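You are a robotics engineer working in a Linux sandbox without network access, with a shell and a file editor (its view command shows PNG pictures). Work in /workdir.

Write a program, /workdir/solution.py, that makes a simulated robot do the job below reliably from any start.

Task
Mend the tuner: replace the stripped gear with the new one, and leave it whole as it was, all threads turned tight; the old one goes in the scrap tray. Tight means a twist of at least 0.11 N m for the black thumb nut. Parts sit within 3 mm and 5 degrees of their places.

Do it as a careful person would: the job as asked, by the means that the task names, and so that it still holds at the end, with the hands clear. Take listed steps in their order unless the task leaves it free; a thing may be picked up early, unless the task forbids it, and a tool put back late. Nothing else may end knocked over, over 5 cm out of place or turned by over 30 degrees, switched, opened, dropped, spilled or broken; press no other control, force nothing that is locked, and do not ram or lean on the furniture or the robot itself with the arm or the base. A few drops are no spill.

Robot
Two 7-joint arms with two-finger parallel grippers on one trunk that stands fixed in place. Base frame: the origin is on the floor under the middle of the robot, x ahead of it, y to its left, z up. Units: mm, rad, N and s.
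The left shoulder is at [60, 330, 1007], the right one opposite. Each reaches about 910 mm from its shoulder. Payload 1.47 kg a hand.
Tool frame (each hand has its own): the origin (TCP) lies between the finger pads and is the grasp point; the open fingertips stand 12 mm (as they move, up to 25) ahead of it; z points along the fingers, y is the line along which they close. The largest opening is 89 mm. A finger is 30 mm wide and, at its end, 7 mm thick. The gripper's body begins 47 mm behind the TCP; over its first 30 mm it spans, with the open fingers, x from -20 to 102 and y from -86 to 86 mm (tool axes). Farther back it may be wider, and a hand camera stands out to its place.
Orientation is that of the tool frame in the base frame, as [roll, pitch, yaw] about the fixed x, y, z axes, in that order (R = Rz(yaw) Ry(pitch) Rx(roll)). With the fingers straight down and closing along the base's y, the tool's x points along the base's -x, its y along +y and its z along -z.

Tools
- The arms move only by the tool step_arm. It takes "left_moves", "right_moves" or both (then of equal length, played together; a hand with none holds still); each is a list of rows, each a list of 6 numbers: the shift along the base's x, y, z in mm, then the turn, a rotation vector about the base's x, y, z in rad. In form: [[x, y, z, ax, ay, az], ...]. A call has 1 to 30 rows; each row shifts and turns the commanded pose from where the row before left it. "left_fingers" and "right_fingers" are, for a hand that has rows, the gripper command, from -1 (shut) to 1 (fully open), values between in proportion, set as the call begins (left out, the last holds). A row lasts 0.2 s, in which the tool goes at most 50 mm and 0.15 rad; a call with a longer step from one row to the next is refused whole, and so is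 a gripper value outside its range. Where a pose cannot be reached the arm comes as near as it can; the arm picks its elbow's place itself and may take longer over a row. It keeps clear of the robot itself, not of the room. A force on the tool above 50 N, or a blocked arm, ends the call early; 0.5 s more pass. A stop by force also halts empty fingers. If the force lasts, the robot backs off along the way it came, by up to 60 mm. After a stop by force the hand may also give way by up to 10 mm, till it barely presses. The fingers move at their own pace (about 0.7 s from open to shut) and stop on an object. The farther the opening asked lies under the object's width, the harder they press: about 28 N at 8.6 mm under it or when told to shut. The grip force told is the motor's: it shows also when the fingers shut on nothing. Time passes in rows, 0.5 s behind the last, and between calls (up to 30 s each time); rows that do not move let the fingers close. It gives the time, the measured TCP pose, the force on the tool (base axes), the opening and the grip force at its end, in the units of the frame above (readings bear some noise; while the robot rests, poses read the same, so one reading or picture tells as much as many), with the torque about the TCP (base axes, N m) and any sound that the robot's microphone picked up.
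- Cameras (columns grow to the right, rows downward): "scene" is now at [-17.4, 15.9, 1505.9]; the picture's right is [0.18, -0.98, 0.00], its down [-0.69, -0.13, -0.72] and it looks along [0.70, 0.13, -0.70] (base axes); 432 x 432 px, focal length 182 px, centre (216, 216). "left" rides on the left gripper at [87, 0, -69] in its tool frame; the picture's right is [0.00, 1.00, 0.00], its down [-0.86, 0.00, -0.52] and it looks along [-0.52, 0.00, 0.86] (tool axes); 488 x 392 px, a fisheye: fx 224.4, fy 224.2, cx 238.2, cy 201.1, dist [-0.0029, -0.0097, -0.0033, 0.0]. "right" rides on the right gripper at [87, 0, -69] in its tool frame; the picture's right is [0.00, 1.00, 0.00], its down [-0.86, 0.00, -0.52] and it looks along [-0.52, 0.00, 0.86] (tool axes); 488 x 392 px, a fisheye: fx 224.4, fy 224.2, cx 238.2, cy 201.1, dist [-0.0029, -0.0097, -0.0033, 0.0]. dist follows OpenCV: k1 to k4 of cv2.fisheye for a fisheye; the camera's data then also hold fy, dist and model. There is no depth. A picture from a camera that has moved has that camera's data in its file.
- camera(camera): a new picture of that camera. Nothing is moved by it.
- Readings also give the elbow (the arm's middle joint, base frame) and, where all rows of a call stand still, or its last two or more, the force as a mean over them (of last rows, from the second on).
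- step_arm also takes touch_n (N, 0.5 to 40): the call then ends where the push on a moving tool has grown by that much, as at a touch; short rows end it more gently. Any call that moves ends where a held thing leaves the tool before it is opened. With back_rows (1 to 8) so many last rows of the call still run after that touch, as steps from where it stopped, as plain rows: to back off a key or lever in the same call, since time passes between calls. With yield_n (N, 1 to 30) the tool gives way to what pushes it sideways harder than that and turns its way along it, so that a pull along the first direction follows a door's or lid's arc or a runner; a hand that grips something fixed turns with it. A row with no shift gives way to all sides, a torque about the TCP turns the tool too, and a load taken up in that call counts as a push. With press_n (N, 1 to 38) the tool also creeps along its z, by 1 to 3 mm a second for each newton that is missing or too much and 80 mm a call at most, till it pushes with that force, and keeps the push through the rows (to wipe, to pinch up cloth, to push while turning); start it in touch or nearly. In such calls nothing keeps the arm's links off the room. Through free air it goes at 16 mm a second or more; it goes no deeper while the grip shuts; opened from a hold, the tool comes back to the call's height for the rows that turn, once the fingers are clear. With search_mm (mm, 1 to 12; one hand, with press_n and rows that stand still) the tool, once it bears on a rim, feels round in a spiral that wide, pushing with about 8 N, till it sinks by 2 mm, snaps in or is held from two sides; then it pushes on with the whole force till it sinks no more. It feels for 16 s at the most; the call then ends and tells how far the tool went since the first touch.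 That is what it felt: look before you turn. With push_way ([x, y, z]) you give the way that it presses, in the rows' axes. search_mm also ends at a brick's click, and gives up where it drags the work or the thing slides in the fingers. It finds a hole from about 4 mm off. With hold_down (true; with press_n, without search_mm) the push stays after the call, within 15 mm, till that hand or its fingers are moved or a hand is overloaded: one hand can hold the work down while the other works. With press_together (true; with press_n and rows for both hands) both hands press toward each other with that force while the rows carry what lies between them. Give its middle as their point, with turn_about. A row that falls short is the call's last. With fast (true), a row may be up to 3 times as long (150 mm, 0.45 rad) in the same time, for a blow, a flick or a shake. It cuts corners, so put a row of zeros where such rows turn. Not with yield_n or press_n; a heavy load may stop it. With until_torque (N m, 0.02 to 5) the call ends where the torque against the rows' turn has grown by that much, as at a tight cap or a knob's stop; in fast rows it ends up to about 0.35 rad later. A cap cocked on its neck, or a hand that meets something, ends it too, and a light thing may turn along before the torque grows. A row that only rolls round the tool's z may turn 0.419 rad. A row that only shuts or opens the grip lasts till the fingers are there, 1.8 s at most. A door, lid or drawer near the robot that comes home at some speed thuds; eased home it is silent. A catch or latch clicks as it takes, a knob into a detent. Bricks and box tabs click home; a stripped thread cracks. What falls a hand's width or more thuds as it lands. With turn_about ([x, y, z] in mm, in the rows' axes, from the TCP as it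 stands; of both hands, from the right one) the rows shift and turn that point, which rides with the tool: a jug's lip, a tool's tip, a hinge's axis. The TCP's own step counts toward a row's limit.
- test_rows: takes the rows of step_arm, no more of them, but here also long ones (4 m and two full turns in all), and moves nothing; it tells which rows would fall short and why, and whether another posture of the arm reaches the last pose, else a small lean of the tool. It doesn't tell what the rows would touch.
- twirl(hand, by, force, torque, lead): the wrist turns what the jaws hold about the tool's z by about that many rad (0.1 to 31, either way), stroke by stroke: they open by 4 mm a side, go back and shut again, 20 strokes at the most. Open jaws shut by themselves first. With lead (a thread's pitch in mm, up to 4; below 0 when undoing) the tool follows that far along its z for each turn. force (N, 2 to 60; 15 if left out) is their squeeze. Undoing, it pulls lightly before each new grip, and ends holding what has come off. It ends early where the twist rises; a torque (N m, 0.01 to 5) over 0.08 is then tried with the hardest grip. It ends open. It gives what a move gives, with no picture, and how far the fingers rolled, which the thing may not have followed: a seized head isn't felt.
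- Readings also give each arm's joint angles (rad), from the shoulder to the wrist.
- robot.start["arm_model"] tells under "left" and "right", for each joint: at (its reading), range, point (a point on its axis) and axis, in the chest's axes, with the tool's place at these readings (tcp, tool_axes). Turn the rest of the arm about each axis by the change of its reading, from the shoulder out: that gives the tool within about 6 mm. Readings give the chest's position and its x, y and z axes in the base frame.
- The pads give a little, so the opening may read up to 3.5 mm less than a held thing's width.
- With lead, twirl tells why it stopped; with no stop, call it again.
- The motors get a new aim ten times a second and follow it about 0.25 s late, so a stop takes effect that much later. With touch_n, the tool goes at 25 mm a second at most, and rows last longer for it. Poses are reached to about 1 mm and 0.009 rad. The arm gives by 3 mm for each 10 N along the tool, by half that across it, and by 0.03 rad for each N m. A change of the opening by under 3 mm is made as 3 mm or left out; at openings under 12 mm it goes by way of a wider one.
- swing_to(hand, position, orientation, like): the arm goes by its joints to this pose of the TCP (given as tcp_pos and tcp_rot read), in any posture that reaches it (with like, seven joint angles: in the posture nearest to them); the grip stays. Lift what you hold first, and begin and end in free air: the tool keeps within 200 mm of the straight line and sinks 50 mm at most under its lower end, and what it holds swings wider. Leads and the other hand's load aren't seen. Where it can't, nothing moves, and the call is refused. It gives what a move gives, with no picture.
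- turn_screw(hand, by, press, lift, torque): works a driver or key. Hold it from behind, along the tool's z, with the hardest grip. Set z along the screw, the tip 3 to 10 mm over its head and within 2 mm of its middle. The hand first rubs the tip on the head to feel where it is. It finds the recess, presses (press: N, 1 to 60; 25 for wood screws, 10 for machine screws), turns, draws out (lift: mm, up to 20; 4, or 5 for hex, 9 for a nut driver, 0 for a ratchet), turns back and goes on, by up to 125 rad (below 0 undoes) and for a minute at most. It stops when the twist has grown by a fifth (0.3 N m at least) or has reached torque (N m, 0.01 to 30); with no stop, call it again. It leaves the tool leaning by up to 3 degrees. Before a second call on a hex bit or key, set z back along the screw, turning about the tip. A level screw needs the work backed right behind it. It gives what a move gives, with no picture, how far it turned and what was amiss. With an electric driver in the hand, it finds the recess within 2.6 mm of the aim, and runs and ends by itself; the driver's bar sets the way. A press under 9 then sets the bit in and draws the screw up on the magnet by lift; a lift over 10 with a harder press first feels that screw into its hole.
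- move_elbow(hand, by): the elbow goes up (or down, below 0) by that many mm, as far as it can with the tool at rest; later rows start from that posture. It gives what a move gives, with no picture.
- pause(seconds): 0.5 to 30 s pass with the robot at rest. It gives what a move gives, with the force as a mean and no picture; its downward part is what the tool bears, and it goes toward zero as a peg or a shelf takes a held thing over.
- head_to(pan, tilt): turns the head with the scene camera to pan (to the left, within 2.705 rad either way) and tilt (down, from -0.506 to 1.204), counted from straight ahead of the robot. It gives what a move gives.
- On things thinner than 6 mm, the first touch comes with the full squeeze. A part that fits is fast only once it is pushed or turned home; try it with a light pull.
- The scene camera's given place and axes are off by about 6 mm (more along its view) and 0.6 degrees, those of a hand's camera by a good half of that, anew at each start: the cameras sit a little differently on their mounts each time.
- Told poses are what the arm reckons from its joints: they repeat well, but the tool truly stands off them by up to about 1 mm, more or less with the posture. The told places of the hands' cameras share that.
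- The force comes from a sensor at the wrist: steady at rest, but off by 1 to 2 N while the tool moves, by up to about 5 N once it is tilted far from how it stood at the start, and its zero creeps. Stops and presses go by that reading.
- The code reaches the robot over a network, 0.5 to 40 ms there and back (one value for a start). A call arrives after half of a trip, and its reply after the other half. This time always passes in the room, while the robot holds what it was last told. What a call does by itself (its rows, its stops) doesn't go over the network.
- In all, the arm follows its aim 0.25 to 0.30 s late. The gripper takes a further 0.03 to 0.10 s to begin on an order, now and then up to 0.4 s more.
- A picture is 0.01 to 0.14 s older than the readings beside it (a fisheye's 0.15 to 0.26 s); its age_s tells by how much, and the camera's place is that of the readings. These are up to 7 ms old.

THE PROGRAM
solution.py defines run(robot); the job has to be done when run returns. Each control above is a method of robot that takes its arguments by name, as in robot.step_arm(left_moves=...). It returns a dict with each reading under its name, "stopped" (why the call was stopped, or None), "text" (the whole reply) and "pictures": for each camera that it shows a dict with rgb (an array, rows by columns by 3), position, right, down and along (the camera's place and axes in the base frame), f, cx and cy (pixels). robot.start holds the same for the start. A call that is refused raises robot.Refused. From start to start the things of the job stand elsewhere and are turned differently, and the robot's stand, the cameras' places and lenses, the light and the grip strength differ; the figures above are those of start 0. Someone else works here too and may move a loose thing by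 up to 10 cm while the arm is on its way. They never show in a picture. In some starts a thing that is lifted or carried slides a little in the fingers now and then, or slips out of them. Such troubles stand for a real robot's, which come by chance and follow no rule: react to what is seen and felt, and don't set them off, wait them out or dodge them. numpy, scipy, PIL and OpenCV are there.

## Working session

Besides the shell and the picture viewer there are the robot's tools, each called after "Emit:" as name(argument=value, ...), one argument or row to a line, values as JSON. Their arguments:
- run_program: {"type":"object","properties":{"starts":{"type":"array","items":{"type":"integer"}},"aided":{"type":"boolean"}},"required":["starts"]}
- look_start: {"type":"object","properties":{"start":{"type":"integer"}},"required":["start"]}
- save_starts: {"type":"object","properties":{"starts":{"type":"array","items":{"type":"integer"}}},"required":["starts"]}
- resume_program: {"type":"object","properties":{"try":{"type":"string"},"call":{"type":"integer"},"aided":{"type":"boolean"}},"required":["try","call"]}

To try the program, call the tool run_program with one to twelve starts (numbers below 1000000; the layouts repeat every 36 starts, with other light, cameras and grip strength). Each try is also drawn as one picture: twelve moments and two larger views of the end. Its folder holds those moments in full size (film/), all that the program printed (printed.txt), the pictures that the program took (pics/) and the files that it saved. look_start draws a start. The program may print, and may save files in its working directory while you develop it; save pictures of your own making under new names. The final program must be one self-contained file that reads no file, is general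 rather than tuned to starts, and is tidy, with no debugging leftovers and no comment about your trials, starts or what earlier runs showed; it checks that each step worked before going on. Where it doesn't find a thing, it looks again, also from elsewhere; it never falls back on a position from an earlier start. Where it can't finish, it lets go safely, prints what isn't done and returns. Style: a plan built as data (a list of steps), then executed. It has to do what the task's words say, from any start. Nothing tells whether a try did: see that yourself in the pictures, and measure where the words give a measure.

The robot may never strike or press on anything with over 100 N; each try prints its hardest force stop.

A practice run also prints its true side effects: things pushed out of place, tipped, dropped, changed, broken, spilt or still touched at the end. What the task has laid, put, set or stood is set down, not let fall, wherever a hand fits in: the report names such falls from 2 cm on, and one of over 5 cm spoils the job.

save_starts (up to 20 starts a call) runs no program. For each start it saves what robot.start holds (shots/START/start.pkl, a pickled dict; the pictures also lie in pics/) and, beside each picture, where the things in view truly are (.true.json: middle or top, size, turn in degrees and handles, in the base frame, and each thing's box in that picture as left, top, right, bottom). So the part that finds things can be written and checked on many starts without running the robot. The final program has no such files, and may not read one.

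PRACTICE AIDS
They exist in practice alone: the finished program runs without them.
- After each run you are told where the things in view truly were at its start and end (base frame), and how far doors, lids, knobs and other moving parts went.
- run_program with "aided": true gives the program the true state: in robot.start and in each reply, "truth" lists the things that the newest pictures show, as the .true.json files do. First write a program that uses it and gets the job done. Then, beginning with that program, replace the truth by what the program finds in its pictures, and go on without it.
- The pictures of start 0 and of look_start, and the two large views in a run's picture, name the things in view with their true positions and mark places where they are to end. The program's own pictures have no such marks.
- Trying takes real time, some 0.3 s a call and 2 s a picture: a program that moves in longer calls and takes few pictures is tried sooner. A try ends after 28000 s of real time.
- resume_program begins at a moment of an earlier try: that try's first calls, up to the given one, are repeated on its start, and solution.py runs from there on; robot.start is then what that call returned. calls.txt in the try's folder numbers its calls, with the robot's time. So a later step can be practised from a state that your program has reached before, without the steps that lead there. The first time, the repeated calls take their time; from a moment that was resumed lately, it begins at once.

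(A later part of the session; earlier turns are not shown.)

```bash
cd /workdir && wc -l p1_vision.py p2_job.py p3_dev.py && python dig.py runs/022_start8 "==== put the str" | head -120
```

```text
  542 p1_vision.py
  818 p2_job.py
   92 p3_dev.py
 1452 total
 191.1 #104 ==== put the stripped gear in the scrap tray
 196.3 match_plate -> ([635.11 -43.53 860.2 ], -2.36, 0.37)
 205.4 #114 STOP the held thing left the tool; the commanded pose is now the measured one ([524.8, -184.8, 949.8], [-0.2, 0.0, 0.0], [-0.01, -0.02, 0.0])
 205.4 TROUBLE the part slipped out of the fingers @ scrap_old_gear/travel/go/move/<genexpr>/step
 206.4 #115 ==== put the stripped gear in the scrap tray
 207.9 #117 v18 look_down_at tcp [ 429.6 -215.4 970. ] yaw -2.8 open 88.9 {old: ([569, -146, 865], -165, 180)}
 210.0 match_plate -> ([634.84 -43.46 860.2 ], -2.35, 0.34)
 218.0 feel_top -> 43.3
 227.7 find_part (v22, v23) stripped gear -> [ 568.51 -145.23 865.2 ] yaw 1.5 fit 0.64]
 227.7 choose_grip stripped gear [ 568.51 -145.23 865.2 ] yaw 1.5 fit 0.64] (v22, v23) -> (-2.17, 0.00, -9.00, False)
 234.9 fit_flat (v24) stripped gear -> [ 569.38 -148.45 865.2 ] yaw 8.8 fit 0.45]
 242.3 #138 v25 scrap_old_gear tcp [ 529.4 -183.5 950.2] yaw -2.8 open 27.6 HELD [-6.8 0.5 21.2] tilt 180 twist -40.2 {old: ([523, -186, 929], 157, 180)}
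 249.5 #142 STOP the force on the tool ([529.5, -184.2, 890.1], [0.1, 0.0, 0.1], [-0.02, -0.01, -0.01])
 256.8 #146 v26 look_down_at tcp [ 576.6 -135.4 949.7] yaw -4.9 open 88.9 {old: ([523, -187, 869], 157, 180)}
 258.3 find_part (v26, v27) stripped gear -> [ 522.03 -188.06 870.17] yaw 7.8 fit 0.44]
 263.1 find_part (v28, v29) stripped gear -> [622.45 -93.97 865.2 ] yaw 11.0 fit 0.28]
 263.1 find_part (v28, v29) stripped gear -> [597.54 -38.44 888.63] yaw 15.6 fit 0.29]
 263.1 find_part (v29, v28) stripped gear -> [601.72 -68.61 920.9 ] yaw 205.0 tilt -0.68 fit 0.31]
 263.1 find_part (v29, v28) stripped gear -> [617.4 -89.2 876.47] yaw 4.7 fit 0.23]
 263.1 find_part (v29, v28) stripped gear -> [597.21 -38.95 888.81] yaw -6.5 fit 0.29]
 272.4 find_part (v30, v31) stripped gear -> [582.07 -55.76 865.2 ] yaw -0.6 fit 0.34]
 272.4 find_part (v30, v31) stripped gear -> [622.88 -94.09 865.2 ] yaw 11.5 fit 0.27]
 272.4 find_part (v31, v30) stripped gear -> [623.32 -77.52 894.11] yaw 221.8 tilt -0.90 fit 0.28]
 272.4 find_part (v31, v30) stripped gear -> [622.9 -94.01 865.2 ] yaw 12.0 fit 0.27]
 272.4 find_part (v31, v30) stripped gear -> [602.75 -68.15 897.08] yaw -1.7 fit 0.24]
 281.9 find_part (v32, v33) stripped gear -> [ 778. -119.65 867.66] yaw 309.0 tilt 1.23 fit 0.60]
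 281.9 TROUBLE the stripped gear is not in the tray @ check_old_gear_scrapped
 283.9 #161 ==== put the stripped gear in the scrap tray
 289.4 match_plate -> ([634.72 -43.54 860.2 ], -2.35, 0.34)
 297.6 feel_top -> 41.9
 303.1 find_part (v36, v37) stripped gear -> [ 783.39 -135.27 923.02] yaw 52.0 tilt 0.66 fit 0.47]
 303.1 find_part (v36, v37) stripped gear -> [ 778.92 -118.03 864.34] yaw 323.2 tilt -1.42 fit 0.59]
 303.1 find_part (v37, v36) stripped gear -> [ 783.39 -135.27 923.02] yaw 52.0 tilt 0.66 fit 0.47]
 303.1 TROUBLE the stripped gear is out of reach @ take_old_gear/pick_up/choose_grip
 306.9 #173 ==== put the stripped gear in the scrap tray
 312.4 match_plate -> ([635.01 -43.64 860.2 ], -2.36, 0.34)
 320.6 feel_top -> 41.5
 326.2 find_part (v40, v41) stripped gear -> [ 785.87 -134.02 919.97] yaw 49.7 tilt 0.66 fit 0.51]
 326.2 find_part (v40, v41) stripped gear -> [ 778.72 -119.59 866.02] yaw 308.3 tilt 1.22 fit 0.59]
 326.2 find_part (v41, v40) stripped gear -> [ 785.17 -135.47 921.99] yaw 50.1 tilt 0.67 fit 0.50]
 326.2 TROUBLE the stripped gear is out of reach @ take_old_gear/pick_up/choose_grip
 330.2 #185 ==== put the stripped gear in the scrap tray
 335.8 match_plate -> ([634.77 -43.26 860.2 ], -2.36, 0.33)
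 344.0 feel_top -> 43.4
 347.3 TROUBLE the hand did not get where it was sent @ take_old_gear/pick_up/find/look_from_two_sides/look_down_at/travel/go
 348.1 #194 ==== put the stripped gear in the scrap tray
 353.1 match_plate -> ([635.43 -43.28 860.2 ], -2.35, 0.35)
 361.2 feel_top -> 42.3
 364.8 TROUBLE the hand did not get where it was sent @ take_old_gear/pick_up/find/look_from_two_sides/look_down_at/travel/go
 365.6 #203 ==== put the stripped gear in the scrap tray
 370.7 match_plate -> ([635.35 -42.95 860.2 ], -2.35, 0.35)
 378.9 feel_top -> 43.6
 382.5 TROUBLE the hand did not get where it was sent @ take_old_gear/pick_up/find/look_from_two_sides/look_down_at/travel/go
 383.2 #212 ==== let go
 384.0 TROUBLE the hand did not get where it was sent @ give_up/clear_hands/go
```

```bash
cd /workdir && cat p2_job.py
```

```text
# ---------------------------------------------------------------- an arm

class Hand:
    """One arm. It keeps track of the commanded pose, since rows count from that one."""

    def __init__(self, robot, name):
        self.robot, self.name = robot, name
        self.side = 1 if name == "left" else -1
        self.shoulder = np.array([60.0, 330.0 * self.side, 1007.0])
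        self.mount = np.zeros(7)
        self.reply = robot.start
        self.adopt_measured_pose()

    def reading(self, key):
        return np.array(self.reply[f"{self.name}_{key}"])

    @property
    def position(self):
        return self.reading("tcp_pos")

    @property
    def turn(self):
        return Rot.from_euler("xyz", self.reading("tcp_rot"))

    @property
    def opening(self):
        return float(self.reading("opening"))

    def measured_angles(self):
        yaw, lean, _ = (self.turn * attitude(0).inv()).as_euler("ZYX")
        rough = self.bearing(self.position) + self.side * (PI + self.reading("joint angles")[6])
        return rough + wrap(yaw - rough), lean

    def adopt_measured_pose(self):
        self.aim, self.aim_turn = self.position, self.turn
        self.yaw, self.lean = self.measured_angles()

    def bearing(self, point):
        return np.arctan2(*(point - self.shoulder)[1::-1])

    def yaw_range(self, point):
        return sorted(self.bearing(point) + self.side * roll for roll in WRIST_ROLL)

    def yaws_like(self, yaw, period, point):
        low, high = self.yaw_range(point)
        return list(np.arange(low + (yaw - low) % period, high, period))

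    def facing_back(self, point):
        """The yaw at which the camera is on the far side of the fingers."""
        return self.bearing(point) + self.side * PI

    def reaches(self, point, yaw=0.0, lean=0.0):
        return np.linalg.norm(point - WRIST_BEHIND * attitude(yaw, lean).apply(UP) - self.shoulder) < WRIST_REACH

    def lean_to_reach(self, point, yaw):
        """The least lean at which the hand gets to the point, or None."""
        leans = np.arange(17 if abs(yaw - self.facing_back(point)) < 0.8 else 1) * 0.05
        return next((lean for lean in leans if self.reaches(point, yaw, lean)), None)

    def pulled_in(self, point):
        """The nearest point toward the shoulder that the upright hand gets to."""
        steps = (point - back * heading(self.bearing(point)) for back in range(0, 600, 5))
        return next(filter(self.reaches, steps))

    def step(self, rows, opening=None, **options):
        """Plays the rows; tells whether they ran to their end."""
        options[f"{self.name}_moves"] = np.array(rows, float).tolist()
        if opening is not None:
            options[f"{self.name}_fingers"] = 2 * opening / WIDE - 1
        self.reply = self.robot.step_arm(**options)
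        stopped = self.reply["stopped"]
        if stopped or "press_n" in options:
            self.adopt_measured_pose()
        require("left the tool" not in (stopped or ""), "the part slipped out of the fingers")
        return not stopped

    def move(self, point, yaw=None, lean=0.0, opening=None, stride=40.0, **options):
        """A straight move, stride mm a row at most; tells whether it ran to its end."""
        yaw = self.yaw if yaw is None else yaw
        shift, turn = point - self.aim, self.aim_turn
        count = int(max(np.linalg.norm(shift) / stride, (abs(yaw - self.yaw) + abs(lean - self.lean)) / 0.13)) + 1
        rows = []
        for share in np.arange(1, count + 1) / count:
            before, turn = turn, attitude(self.yaw + share * (yaw - self.yaw), self.lean + share * (lean - self.lean))
            rows.append(np.r_[shift / count, (turn * before.inv()).as_rotvec()])
        rows += [np.zeros(6)] * 2
        if not all(self.step(rows[k:k + 30], opening, **options) for k in range(0, len(rows), 30)):
            return False
        if np.linalg.norm(self.position - point) > 4:
            self.adopt_measured_pose()
            return False
        self.aim = (point + self.position) / 2
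        self.aim_turn = Rot.from_rotvec((self.turn * turn.inv()).as_rotvec() / 2) * turn
        self.yaw, self.lean = yaw, lean
        return True

    def go(self, point, yaw=None, lean=0.0, opening=None, stride=40.0):
        require(self.move(point, yaw, lean, opening, stride), "the hand did not get where it was sent")

    def lower(self, z, stride, touch):
        """Goes down to z or until it touches something; tells whether it did."""
        return not self.move(level(self.aim, z), self.yaw, self.lean, stride=stride, touch_n=touch)

    def roll(self, by, rise=0.0, rate=0.4, **options):
        """Rolls the upright hand by rate rad a row at most; tells whether it ran to its end."""
        count = int(abs(by) / rate) + 1
        for first in range(0, count, 30):
            rows = min(30, count - first)
            if not self.step([[0, 0, rise / count, 0, 0, by / count]] * rows, **options):
                return False
            self.aim = self.aim + rise * rows / count * UP
            self.aim_turn = posed(by * rows / count) * self.aim_turn
            self.yaw += by * rows / count
        return True

    def set_opening(self, opening):
        self.step([np.zeros(6)], opening)

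    def holds(self, part):
        return part.width - 4.5 < self.opening < part.width + 1.5 and self.reading("grasp_force") > 8

    def look(self):
        return View(self.robot.camera(camera=self.name)["pictures"][self.name], self.mount, self.opening)


def tips_under(lean):
    """How far the lowest corner of the fingertips lies under the TCP."""
    return FINGER_AHEAD * np.cos(lean) + FINGER_WIDTH / 2 * abs(np.sin(lean))


def viewpoint(point, yaw, aside):
    return point + STAND_OFF * heading(yaw) + aside * heading(yaw + PI / 2)


def room_under_hand(along, across, opening):
    """How high a thing may stand over the fingertips at these places under the hand."""
    past_pads = abs(across) - opening / 2
    fingers = np.interp(past_pads, [FINGER_THICKNESS + 3, 20, 50], [0, 35, 70])
    body = np.where((along > -125) & (along < 50) & (abs(across) < 75), 70, 1000)
    return np.where((abs(along) < FINGER_WIDTH / 2 + 3) & (past_pads > -5) & (past_pads < 50), fingers, body)


# ---------------------------------------------------------------- the job

@dataclass
class Grip:
    """A part in the fingers: its middle in the tool frame, and its tilt and twist against the upright hand."""
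    part: Part
    offset: np.ndarray
    tilt: float = 0.0
    twist: float = 0.0
    true: bool = False      # held as it must be to go onto the stud


class Job:
    def __init__(self, robot):
        self.robot = robot
        self.hands = [Hand(robot, "left"), Hand(robot, "right")]
        self.hand = None
        self.searches = 0
        self.stud = None        # its foot, at the bench's height
        self.worm_yaw = None
        self.tray = None        # middle and yaw
        self.drill = np.zeros((0, 3))   # points of the bench under the drill
        self.bare = np.zeros((0, 3))    # and points of bare bench, 10 mm apart
        self.survey = []
        self.last_seen = {}
        self.grip = None
        self.undone = 0.0       # the nut's turn from its seat
        self.unloaded = np.zeros(2)     # what the wrist reads as upward force and as twist when it bears nothing

    @property
    def bench(self):
        return self.stud[2]

    @property
    def work_yaw(self):
        """The yaw at which the fingers close along the worm, with the camera away from it if the wrist allows."""
        return min(self.hand.yaws_like(self.worm_yaw, PI, self.stud), key=lambda yaw: abs(wrap(yaw - self.worm_yaw)))

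    @property
    def gear_shift(self):
        """Where along the tool's x a gear is held so that the fingers clear the worm."""
        return -4.5 * np.sign(np.cos(self.work_yaw - self.worm_yaw))

    # ---- moving about and looking

    def carry_height(self, lean=0.0):
        return self.bench + CARRY + 20 * abs(lean)

    def rise(self):
        hand = self.hand
        if hand.aim[2] < self.carry_height(hand.lean) - 2:
            hand.go(level(hand.aim, self.carry_height(hand.lean)), hand.yaw, hand.lean, stride=15)

    def travel(self, point, yaw, lean=0.0, opening=None):
        """Up, and across to a place over the point."""
        self.rise()
        self.hand.go(level(point, max(point[2], self.carry_height(lean))), yaw, lean, opening)

    def hits_drill(self, place, yaw):
        along, across = along_across(self.drill, place, yaw)
        return ((along > -120) & (along < 45) & (abs(across) < np.interp(along, [-90, -40], [55, 95]))).any()

    def viewing_yaw(self, point):
        """A yaw at which the hand has room to look at the point and sees much bench, which keeps the exposure right."""
        hand = self.hand

        def cost(yaw):
            places = [viewpoint(level(point, self.bench + CARRY), yaw, aside) for aside in (-40, 40)]
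            bench = (apart(self.bare, point + 100 * heading(yaw)) < 120).sum() / 450
            return sum(5 * self.hits_drill(place, yaw) + apart(place, hand.pulled_in(place)) / 40 for place in places) \
                - bench + 0.08 * abs(yaw - hand.yaw) + 0.08 * abs(yaw - hand.facing_back(point))

        return min(np.linspace(*hand.yaw_range(point), 23)[1:-1], key=cost)

    def look_down_at(self, point, yaw, height=CARRY, aside=0.0):
        hand = self.hand
        place = viewpoint(level(point, self.bench + height), yaw, aside)
        while self.hits_drill(place, yaw):
            place += 5 * heading(np.arctan2(*(place - self.drill.mean(0))[1::-1]))
        lean = hand.lean_to_reach(place + 20 * UP, yaw)
        if lean is None or lean > 0.5:
            place, lean = hand.pulled_in(place), 0.0
        self.travel(place, yaw, lean, None if self.grip else WIDE)
        return hand.look()

    def look_from_two_sides(self, point):
        yaw = self.viewing_yaw(point)
        side = np.sign((self.hand.aim - point) @ heading(yaw + PI / 2)) or 1
        return [self.look_down_at(point, yaw, CARRY, aside) for aside in (40 * side, -40 * side)]

    def looks_around(self, point):
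        """Pictures from ever farther off, for a thing that is not where it was."""
        for centre in (point, self.stud):
            for swing in (0.0, 2.1, -2.1):
                yield self.look_down_at(centre, self.hand.facing_back(centre) + swing, 190)
        for turn in np.arange(4) * PI / 2:
            centre = self.stud + 130 * heading(self.worm_yaw + turn)
            yield self.look_down_at(centre, self.hand.facing_back(centre), 150)

    def heights(self, points, views):
        """How high things stand over the bench at a grid of points; what is unknown counts as a low block."""
        heights = np.where(np.any([view.bare(points) for view in views], axis=0), 0.0, 30.0)
        if self.tray:
            inset = tray_inset(points, self.tray)
            heights = np.where((inset > 0) & (heights > 0), np.where(inset > 7, TRAY_FLOOR, TRAY_RIM), heights)
        tuner = tuner_heights(*along_across(points, self.stud, self.worm_yaw))
        heights = np.where(tuner > 0, tuner, heights)
        if len(self.drill):
            heights[spatial.KDTree(self.drill).query(points, distance_upper_bound=20)[0] < 20] = 200
        return heights

    def free_spot(self, room, lane=0.0):
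        """A spot of bare bench near the tuner, and the room round it and round a lane from it toward the robot."""
        points = lattice(self.stud, 240, 2.0)
        taken = ndimage.binary_opening(self.heights(points, self.survey) > 0, iterations=2)
        for part, place in self.last_seen.items():
            if not (self.grip and self.grip.part is part):
                taken |= apart(points, place) < part.width / 2 + 5
        clear = ndimage.distance_transform_edt(np.pad(~taken, 1))[1:-1, 1:-1] * 2.0
        back = (self.hand.shoulder - points)[..., :2] / apart(points, self.hand.shoulder)[..., None]
        clear = np.min([ndimage.map_coordinates(clear, np.indices(clear.shape) + np.moveaxis(back, -1, 0) * far / 2, order=1)
                        for far in np.linspace(0, lane, 4)], axis=0)
        clear[apart(points, self.hand.shoulder) > 660] = 0
        worth = 10 * np.minimum(clear, room) - apart(points, self.stud)
        best = np.unravel_index(np.argmax(worth), worth.shape)
        require(clear[best] > 25, "there is no free spot on the bench")
        return points[best], clear[best]

    def measure_tuner(self):
        """Looks straight down at the plate, which has some play in its block."""
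        self.travel(self.stud + (CAMERA_OUT - 7) * heading(self.work_yaw), self.work_yaw)
        view = self.hand.look()
        stud, yaw, fit = match_plate(view, self.stud, self.worm_yaw)
        require(fit > 0.22, "the tuner does not sit in its block as it did")
        self.stud, self.worm_yaw = stud, yaw
        return view

    def find_tray(self):
        last = level(self.tray[0] if self.tray else self.stud, self.bench)
        yaw = self.hand.facing_back(last)
        for view in itertools.chain([self.look_down_at(last + 30 * heading(yaw), yaw, 110)], self.looks_around(last)):
            tray = find_tray([view], last)
            if tray:
                self.tray = tray
                return
        raise Trouble("the scrap tray is nowhere to be seen")

    def find(self, part):
        """The part's pose, and the two views that show it."""
        last = level(self.last_seen.get(part, self.stud), self.bench + part.height / 2)
        places, tried, farther = [last], [], self.looks_around(last)
        while len(tried) < 10:
            places = [place for place in places if all(apart(place, other) > 25 for other in tried)]
            if places:
                tried.append(places.pop(0))
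                views = self.look_from_two_sides(tried[-1])
                pose = self.pose_near(part, tried[-1], views)
                if pose:
                    self.last_seen[part] = pose.middle
                    return pose, views
            else:
                views = list(itertools.islice(farther, 1))
                if not views:
                    break
            places += [place for view in views for place in part_guesses(view, part, last)[:3] if self.may_lie_at(place)]
        raise Trouble(f"the {part.name} is nowhere to be seen")

    def may_lie_at(self, place):
        return apart(place, self.hand.shoulder) < 880 and (apart(self.drill, place) > 10).all()

    def pose_near(self, part, place, views):
        poses = []
        for ordered in (views, views[::-1]):
            guesses = [guess for guess in part_guesses(ordered[0], part, place, 150) if apart(guess, place) < 50]
            poses += [find_part(ordered, part, guess) for guess in guesses[:3]
                      if all(apart(guess, pose.middle) > 5 for pose in poses)]
        poses = [pose for pose in poses if pose.fit > 0.45 and not self.is_fixture(part, pose)]
        return max(poses, key=lambda pose: pose.fit, default=None)
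< truncated lines 323-471 >
...y(self.grip.offset))[2] - self.grip.part.height / 2 - self.bench

    def feel_for_hole(self, press, search):
        self.hand.step([np.zeros(6)] * 10, press_n=press, search_mm=search)
        return self.held_bottom()

    def grip_nut(self, yaw):
        """A new grip on the nut on its stud."""
        hand = self.hand
        hand.roll(yaw - hand.yaw)
        place = self.stud + (NUT_SEAT + 1.5 + FINGER_AHEAD + LEAD * np.clip(self.undone, 0, THREAD)) * UP
        require(hand.move(place, yaw, stride=4, touch_n=6), "the fingers met something beside the nut")
        self.unloaded += 0.5 * (np.array([hand.reading("ft_force")[2], hand.reading("moment")[2]]) - self.unloaded)
        hand.set_opening(SHUT)
        require(hand.holds(NUT), "the fingers missed the nut on the stud")

    def regrip_nut(self, yaw):
        self.hand.set_opening(NUT.width + 9)
        self.grip_nut(yaw)

    def turn_nut(self, amount, rate, **options):
        """Turns the gripped nut along its thread, undoing if amount is above 0; tells whether nothing stopped it."""
        hand = self.hand
        way = int(np.sign(amount))
        first, last = hand.yaw_range(self.stud)[::way]
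        while way * amount > 0.005:
            if way * (last - hand.yaw) < min(0.1, way * amount):
                self.regrip_nut(first)
            by = way * min(way * amount, way * (last - hand.yaw))
            before = hand.yaw
            free = hand.roll(by, LEAD * by, rate, **options)
            self.undone += hand.yaw - before
            amount -= by
            if not free:
                return False
        return True

    def twist_after(self, turn):
        self.turn_nut(turn, 0.2)
        return abs(self.hand.reading("moment")[2] - self.unloaded[1])

    def break_nut_loose(self):
        """While the nut is tight the fingers slip over its flats, and each flat gives it a push."""
        undone = self.undone
        for _ in range(30):
            self.turn_nut(2 * FLAT, 0.4)
            self.undone = undone
            if np.mean([self.twist_after(FLAT / 4) for _ in range(4)]) < 0.04:
                return
        raise Trouble("the nut is too tight for the fingers")

    def nut_lifts_free(self):
        """Lifts a little, and feels whether the tuner hangs on."""
        hand = self.hand
        start = hand.aim
        hand.go(start + 4 * UP, stride=1.5)
        hand.step([np.zeros(6)] * 5)
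        if hand.reading("ft_force")[2] - self.unloaded[0] > -TUNER_WEIGHT / 2:
            return True
        hand.go(start, stride=1)
        return False

    def wind_up(self):
        """Turns on in small steps while the twist grows; tells whether the nut got tight."""
        twists = []
        while len(twists) < 45 and (len(twists) < 6 or max(twists) > 0.06):
            twists.append(self.twist_after(-0.025))
            if twists[-1] >= TIGHT:
                return True
        return len(twists) == 45 and np.sort(twists)[-3:].mean() >= TIGHT_ENOUGH

    # ---- the steps

    def find_tuner(self):
        shift = np.array([25.0, -35.0, -15.0]) * self.searches
        if self.searches:
            self.robot.head_to(pan=self.robot.start["head pan, tilt"][0] + 0.3 * (-1) ** self.searches, tilt=0.8)
        self.searches += 1
        for hand in self.hands:
            place = np.array([330.0, 210.0, 1170.0]) + shift
            hand.go(place * [1, hand.side, 1], hand.side * 0.05, -0.4, WIDE)
        views = [hand.look() for hand in self.hands] + [View(self.robot.camera(camera="scene")["pictures"]["scene"])]
        ahead = np.array([550.0, 0.0, 0.0])
        ahead[2] = find_bench_height(views, ahead, np.arange(700, 980, 5.0))
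        tray = find_tray(views, ahead)
        others = ([tray[0]] if tray else []) + [place for view in views[:2] for place in part_guesses(view, NEW_GEAR, ahead)[:1]]
        for guess in tuner_guesses(views, ahead)[:3]:
            near = [place for place in others if apart(place, guess) < 270]
            worker, idle = sorted(self.hands, key=lambda hand: max([apart(guess, hand.shoulder) + 60]
                                                                   + [apart(place, hand.shoulder) for place in near]))
            if apart(guess, worker.shoulder) < 720 and self.inspect(guess, worker, idle):
                return
        raise Trouble("the tuner is nowhere to be seen")

    def inspect(self, guess, worker, idle):
        """Whether a closer look shows the tuner at guess."""
        rest = np.array([290.0, 380.0 * idle.side, 1150.0])
        idle.go(rest, idle.bearing(rest) + idle.side * WRIST_ROLL[0])
        self.hand, self.stud = worker, guess
        yaw = worker.facing_back(guess)
        self.survey = [self.look_down_at(guess + 30 * heading(yaw), yaw, 210, aside) for aside in (40, -40)]
        bench = find_bench_height(self.survey, guess, guess[2] + np.arange(-90, 91, 3.0))
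        fits = [match_tuner(view, level(guess, bench)) for view in self.survey]
        self.stud, self.worm_yaw, fit = max(fits, key=lambda found: found[2])
        return fit > 0.6 and apart(fits[0][0], fits[1][0]) < 12

    def survey_bench(self):
        hand = self.hand
        for roll, height in ((4.7, 170), (1.6, 170), (0.6, 115)):
            self.travel(hand.pulled_in(self.stud + height * UP), hand.bearing(self.stud) + hand.side * roll, opening=WIDE)
            self.survey.append(hand.look())
        hand.mount = calibrate(self.survey, self.stud, hand.mount, (24, 4))
        self.stud, self.worm_yaw, _ = max((match_tuner(view, self.stud) for view in self.survey[:2]), key=lambda found: found[2])
        self.shift_bench(-self.survey[0].told.apply(hand.mount[:3])[2])
        self.tray = find_tray(self.survey, self.stud)
        self.drill = drill_base(self.survey, self.stud)
        points = lattice(self.stud, 400, 10)
        self.bare = points[np.any([view.bare(points) for view in self.survey], axis=0)]
        gears = [place for view in self.survey for place in part_guesses(view, NEW_GEAR, self.stud + 5 * UP)[:2]]
        if gears:
            self.last_seen[NEW_GEAR] = max(gears, key=lambda place: (apart(np.array(gears), place) < 10).sum())

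    def shift_bench(self, rise):
        """The pictures cannot tell a higher bench from a lower camera: this moves both."""
        self.stud = self.stud + rise * UP
        self.hand.mount[:3] += self.survey[0].told.inv().apply(rise * UP)
        for view in self.survey:
            view.set_mount(self.hand.mount)

    def feel_height(self):
        self.shift_bench(self.feel_top(SHUT, 16) - NUT_SEAT - NUT.height)
        require(abs(self.feel_top(SHUT) - NUT_SEAT - NUT.height) < 1, "the fingertips did not meet the top of the nut")

    def calibrate_closely(self):
        hand = self.hand
        spot, room = self.free_spot(66)
        height = 28 if room > 62 else 55
        low, high = hand.yaw_range(spot)
        self.travel(spot, low, opening=WIDE)
        views = [hand.look()]
        require(hand.move(spot + height * UP, stride=10, touch_n=4), "the free spot was not free")
        for yaw in np.linspace(low, high, 4):
            hand.roll(yaw - hand.yaw)
            hand.go(spot + height * UP, yaw)
            views.append(hand.look())
        self.rise()
        hand.mount = calibrate(self.survey + views, (self.stud + spot) / 2, hand.mount, (4, 3))
        self.survey += views[:1]

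    def unscrew_nut(self):
        hand = self.hand
        if self.grip:
            return
        self.measure_tuner()
        if self.undone >= THREAD and self.feel_top() < NUT_CATCH:
            return
        low, high = hand.yaw_range(self.stud)
        self.travel(self.stud, self.work_yaw, opening=NUT.width + 12)
        self.grip_nut(self.work_yaw)
        self.break_nut_loose()
        require(self.turn_nut(max(THREAD + 1.5 - (high - low) - self.undone, 0.01), 0.4), "the nut jams")
        for _ in range(8):
            self.regrip_nut(low)
            require(self.turn_nut(high - low, 0.4), "the nut jams")
            depth = hand.position[2] - self.bench - NUT_CATCH - NUT.height / 2
            self.last_seen[NUT] = self.stud
            if self.nut_lifts_free():
                self.grip = Grip(NUT, np.array([0, 0, depth]))
                return
        raise Trouble("the nut does not come off")

    def lies_aside(self, pose):
        return pose.middle[2] < self.bench + 7 and apart(pose.middle, self.stud) > 45

    def park_nut(self):
        if not self.grip:
            pose, views = self.find(NUT)
            if self.lies_aside(pose):
                return
            self.take(NUT, pose, *self.choose_grip(NUT, pose, views))
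        self.lay_on_bench()

    def check_nut_parked(self):
        require(self.lies_aside(self.find(NUT)[0]), "the nut does not lie on the bench")

    def take_old_gear(self):
        if self.grip:
            return
        self.find_tray()
        self.measure_tuner()
        if OLD_GEAR in self.last_seen:
            top = self.feel_top()
            if top < GEAR_SEAT + 6:
                return self.pick_up(OLD_GEAR)
        else:
            top = GEAR_SEAT + OLD_GEAR.height
        self.take_from_stud(OLD_GEAR, top)

    def take_from_stud(self, gear, top):
        pose = Pose(self.stud + (top - gear.height / 2) * UP, self.worm_yaw, 0.0, 1.0)
        self.last_seen[gear] = pose.middle
        self.take(gear, pose, self.work_yaw, 0.0, self.gear_shift, False, look=False)

    def scrap_old_gear(self):
        hand = self.hand
        for _ in range(3):
            spot = level(self.tray[0], self.bench + TRAY_FLOOR)
            yaw = hand.facing_back(spot)
            lean = hand.lean_to_reach(level(spot, self.carry_height(0.3)), yaw)
            require(lean is not None, "the scrap tray is out of reach")
            self.travel(self.resting_place(spot, yaw, lean), yaw, lean)
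            if tray_is_at(hand.look(), self.tray):
                return self.set_down(spot, yaw, lean)
            self.find_tray()
        raise Trouble("the scrap tray is not where it seems to be")

    def check_old_gear_scrapped(self):
        pose, views = self.find(OLD_GEAR)
        self.tray = find_tray(views, self.tray[0]) or self.tray
        require(tray_inset(pose.middle, self.tray) > 12 and pose.middle[2] < self.bench + TRAY_RIM,
                "the stripped gear is not in the tray")

    def take_new_gear(self):
        if not self.grip:
            self.measure_tuner()
            if apart(self.last_seen.get(NEW_GEAR, np.zeros(3)), self.stud) < 15:
                top = self.feel_top()
                if top > GEAR_SEAT + 6:
                    self.take_from_stud(NEW_GEAR, top)
        self.fetch(NEW_GEAR)

    def fit_new_gear(self):
        hand = self.hand
        bottom = self.lower_onto_stud(GEAR_SEAT - 2, 3)
        for twist in (0.0, 0.06, -0.12):
            if bottom is None or bottom < GEAR_SEAT + 1.5:
                break
            if twist:
                hand.go(hand.aim + 2 * UP, hand.yaw + twist)
            bottom = self.feel_for_hole(6, 3)
        self.release()

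    def check_new_gear_seated(self):
        self.measure_tuner()
        require(abs(self.feel_top() - GEAR_SEAT - NEW_GEAR.height) < 1.5, "the new gear is not on its seat")

    def start_nut(self):
        if not self.grip and apart(self.last_seen[NUT], self.stud) < 15:
            self.measure_tuner()
            top = self.feel_top()
            if top > NUT_CATCH:
                self.undone = (top - NUT_SEAT - NUT.height) / LEAD
                self.travel(self.stud, self.work_yaw, opening=NUT.width + 12)
                return self.grip_nut(self.work_yaw)
        self.fetch(NUT)
        bottom = self.lower_onto_stud(NUT_SEAT + 2, 2)
        if bottom is None:
            self.turn_over()
            raise Trouble("the nut's thread did not catch, so it was turned over")
        if bottom > NUT_CATCH + 1.2:
            self.feel_for_hole(4, 2.5)
        self.last_seen[NUT], self.grip, self.undone = self.stud, None, THREAD

    def tighten_nut(self):
        self.turn_nut(min(3.5 - self.undone, -0.01), 0.4)
        while self.undone > -10:
            if not self.turn_nut(-10.1 - self.undone, 0.05, until_torque=0.05) and self.wind_up():
                return self.release()
        self.release()
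        self.undone = THREAD
        self.unscrew_nut()
        raise Trouble("the nut turned without getting tight")

    def check_tuner_whole(self):
        self.measure_tuner()
        require(abs(self.feel_top() - NUT_SEAT - NUT.height) < 1.5, "the nut is not down on the gear")

    def clear_hands(self):
        self.rise()
        hand = self.hand
        hand.go(hand.pulled_in(level(hand.aim, self.bench + 160)), hand.yaw, opening=WIDE)
        hand.go(np.array([340.0, 200.0 * hand.side, self.bench + 260]), hand.side * PI)

    # ---- when a step goes wrong

    def recover(self):
        """Gets the hand clear; it keeps hold only of a loose part."""
        if self.hand:
            self.hand.adopt_measured_pose()
            if not (self.grip and self.hand.holds(self.grip.part)):
                self.release()
            self.rise()

    def give_up(self):
        if self.grip:
            self.lay_on_bench()
        if self.hand:
            self.clear_hands()


# ---------------------------------------------------------------- the plan

@dataclass(frozen=True)
class Step:
    what: str
    actions: tuple          # each raises Trouble unless it worked
    tries: int


PLAN = [
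    Step("find the tuner", (Job.find_tuner,), 4),
    Step("survey the bench", (Job.survey_bench,), 2),
    Step("feel the tuner's height", (Job.feel_height,), 2),
    Step("calibrate the hand's camera", (Job.calibrate_closely,), 2),
    Step("take the thumb nut off and lay it aside", (Job.unscrew_nut, Job.park_nut, Job.check_nut_parked), 6),
    Step("put the stripped gear in the scrap tray", (Job.take_old_gear, Job.scrap_old_gear, Job.check_old_gear_scrapped), 7),
    Step("seat the new gear", (Job.take_new_gear, Job.fit_new_gear, Job.check_new_gear_seated), 8),
    Step("screw the thumb nut on tight", (Job.start_nut, Job.tighten_nut, Job.check_tuner_whole), 8),
    Step("take the hands away", (Job.clear_hands,), 2),
]


def attempt(job, what, actions):
    try:
        for action in actions:
            action(job)
    except Exception as trouble:
        print(f"{what}: {trouble}")
        return False
    return True


def carry_out(job, step):
    for _ in range(step.tries):
        if attempt(job, step.what, step.actions):
            return True
        attempt(job, "get the hand clear", (Job.recover,))
    return False


def run(robot):
    job = Job(robot)
    for number, step in enumerate(PLAN):
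        if not carry_out(job, step):
            attempt(job, "let go", (Job.give_up,))
            print("Not done: " + "; ".join(left.what for left in PLAN[number:]))
            return
    print("The tuner is mended.")
```

```bash
cd /workdir && sed -n 320,475p p2_job.py
```

```text
                      if all(apart(guess, pose.middle) > 5 for pose in poses)]
        poses = [pose for pose in poses if pose.fit > 0.45 and not self.is_fixture(part, pose)]
        return max(poses, key=lambda pose: pose.fit, default=None)

    def is_fixture(self, part, pose):
        """Whether what was taken for the part is the black worm."""
        return part is NUT and np.linalg.norm(pose.middle - self.stud - 20 * heading(self.worm_yaw) - 45 * UP) < 7

    # ---- picking up and setting down

    def choose_grip(self, part, pose, views):
        """Yaw, lean and shift along the tool's x of the grip that best clears all else, and if it is a true one."""
        hand = self.hand
        points = lattice(level(pose.middle, self.bench), 140, 2.0)
        over_tips = self.heights(points, views) + self.bench - pose.middle[2] + part.under(pose.tilt) - TIP_GAP
        over_tips[apart(points, pose.middle) < part.width / 2 + 3] = 0
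        true_shift = self.gear_shift if part.toothed else 0.0
        grips = []
        for yaw in hand.yaws_like(pose.yaw, PI if pose.tilt else 2 * PI / TEETH, pose.middle):
            lean = hand.lean_to_reach(level(pose.middle, self.carry_height(0.3)), yaw)
            if lean is None:
                continue
            for shift in [-9.0] if lean else [true_shift, 9.0, -9.0]:
                square = not part.toothed or abs(wrap(yaw - pose.yaw, PI / 2)) < 0.01
                true = square and shift == true_shift and not lean and not pose.tilt
                room = room_under_hand(*along_across(points, pose.middle + shift * heading(yaw), yaw), part.width + 14)
                clash = np.minimum(np.maximum(over_tips - room, 0), 10).sum() / 100
                grips.append((clash + 3 * (not true) + 10 * lean + 0.2 * abs(yaw - self.work_yaw), yaw, lean, shift, true))
        require(grips, f"the {part.name} is out of reach")
        return min(grips)[1:]

    def take(self, part, pose, yaw, lean, shift, true, look=True):
        hand = self.hand
        turn = attitude(yaw, lean)
        low_corner = min(turn.apply([side * FINGER_WIDTH / 2 - shift, 0, 0])[2] for side in (-1, 1))
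        depth = min((part.under(pose.tilt) + low_corner - TIP_GAP * np.cos(lean) ** 2) / np.cos(lean), 8)
        offset = np.array([shift, 0, FINGER_AHEAD - depth])
        place = pose.middle - turn.apply(offset)
        self.travel(place, yaw, lean, part.width + 14)
        hand.go(place + (part.under(pose.tilt) + 18) * UP, yaw, lean)
        if look and not pose.tilt:
            again = fit_flat([hand.look()], part, pose.middle)
            require(again.fit > 0.35 and apart(again.middle, pose.middle) < 4, f"the {part.name} has moved")
            place = again.middle - turn.apply(offset)
        hand.move(place, yaw, lean, stride=5, touch_n=4)
        require(hand.position[2] < place[2] + 2.5, "the fingers met something on their way down")
        hand.set_opening(SHUT)
        require(hand.holds(part), f"the fingers missed the {part.name}")
        self.grip = Grip(part, offset, pose.tilt * np.cos(pose.yaw - yaw) - lean, 0.0, true)
        if true:
            self.grip.offset, self.grip.twist = self.seen_in_hand(hand.look(), hand.turn.inv().apply(pose.middle - hand.position)[2])
        self.rise()

    def seen_in_hand(self, view, depth):
        """Offset and twist of the part in the upright hand, if its middle is depth ahead of the TCP."""
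        hand, grip = self.hand, self.grip
        require(hand.holds(grip.part), f"the {grip.part.name} is no longer in the fingers")
        pose = fit_flat([view], grip.part, hand.position + hand.turn.apply(level(grip.offset, depth)))
        twist = wrap(pose.yaw - hand.measured_angles()[0], 2 * PI / TEETH) * grip.part.toothed
        return hand.turn.inv().apply(pose.middle - hand.position), twist

    def resting_place(self, spot, yaw, lean):
        """Where the TCP is when the held part, or a fingertip, rests on a surface at spot."""
        middle = attitude(yaw, lean).apply(self.grip.offset)
        return spot - level(middle, min(middle[2] - self.grip.part.under(self.grip.tilt + lean), -tips_under(lean)))

    def set_down(self, spot, yaw, lean):
        hand, part = self.hand, self.grip.part
        place = self.resting_place(spot, yaw, lean)
        self.travel(place, yaw, lean)
        hand.go(place + 32 * UP, yaw, lean, stride=15)
        touched = hand.lower(place[2] + 8, 5, 4) or hand.lower(place[2] - 7, 1, 2)
        require(hand.holds(part), f"the {part.name} is no longer in the fingers")
        require(touched and hand.position[2] < place[2] + 7, "the place for the part is not as it looked")
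        self.release()
        self.rise()

    def release(self):
        hand = self.hand
        if self.grip:
            self.last_seen[self.grip.part] = hand.position + hand.turn.apply(self.grip.offset)
        self.grip = None
        hand.set_opening(min(hand.opening + 12, WIDE))

    def lay_on_bench(self):
        """Sets the held part down on a free spot, leaning the hand if that is needed for it to fall flat."""
        tilt = wrap(self.grip.tilt + 0.3, PI) - 0.3
        if abs(tilt) < 0.7:
            return self.set_down(self.free_spot(38)[0], self.hand.yaw, 0.0)
        spot, _ = self.free_spot(50, 80)
        self.set_down(spot, self.hand.facing_back(spot), 0.8 if tilt < 0 else -0.5)

    def turn_over(self):
        """Stands the held part on its edge and tips it on over, each time from a grip by the fingers' corner."""
        part = self.grip.part
        spot, _ = self.free_spot(50, 100)
        yaw = self.hand.facing_back(spot)
        self.set_down(spot, yaw, 0.0)
        for on_edge, lean, shift, new_lean in ((False, 1.05, -12.0, -0.35), (True, 0.9, -9.0, 0.0)):
            pose, _ = self.find(part)
            if apart(pose.middle, spot) > 30 or (abs(pose.tilt) > 1) != on_edge:
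                return
            self.take(part, pose, yaw + on_edge * wrap(pose.yaw - yaw, PI), lean, shift, False)
            self.set_down(spot, yaw, new_lean)

    def pick_up(self, part):
        pose, views = self.find(part)
        self.take(part, pose, *self.choose_grip(part, pose, views))

    def fetch(self, part):
        """Ends with the part in a true grip; one that lies badly or far off is first laid on a free spot."""
        for _ in range(4):
            if self.grip:
                self.lay_on_bench()
            self.pick_up(part)
            if self.grip.true:
                return
        raise Trouble(f"found no good grip on the {part.name}")

    # ---- work at the stud

    def feel_top(self, opening=11.0, doubt=4.0):
        """The height of what sits round the stud; the fingertips pass the stud itself unless they are shut."""
        hand = self.hand
        place = self.stud + self.gear_shift * heading(self.work_yaw) + FINGER_AHEAD * UP
        self.travel(place + (NUT_CATCH + NUT.height + doubt) * UP, self.work_yaw, opening=opening)
        hand.lower(place[2] + GEAR_SEAT + 3, 1.2, 3)
        top = hand.position[2] - place[2]
        self.rise()
        return top

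    def lower_onto_stud(self, lowest, touch):
        """Lowers the held part over the stud; gives its bottom's height at a touch, or None."""
        hand, grip = self.hand, self.grip
        for _ in range(3):
            yaw = self.work_yaw - grip.twist
            self.travel(self.stud - attitude(yaw).apply(grip.offset), yaw)
            offset, twist = self.seen_in_hand(hand.look(), grip.offset[2])
            slid = apart(offset, grip.offset) > 1.2
            share = 1.0 if slid else 0.5
            grip.offset, grip.twist = grip.offset + share * (offset - grip.offset), grip.twist + share * (twist - grip.twist)
            if not slid:
                break
        yaw = self.work_yaw - grip.twist
        seat = self.stud - attitude(yaw).apply(grip.offset) + grip.part.height / 2 * UP
        touched = not hand.move(seat + (STUD_TOP + 1) * UP, yaw, stride=1.5, touch_n=touch)
        touched = touched or hand.lower(seat[2] + lowest, 0.7, touch)
        require(hand.holds(grip.part), f"the {grip.part.name} is no longer in the fingers")
        return self.held_bottom() if touched else None

    def held_bottom(self):
        return (self.hand.position + self.hand.turn.apply(self.grip.offset))[2] - self.grip.part.height / 2 - self.bench

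    def feel_for_hole(self, press, search):
        self.hand.step([np.zeros(6)] * 10, press_n=press, search_mm=search)
        return self.held_bottom()
```

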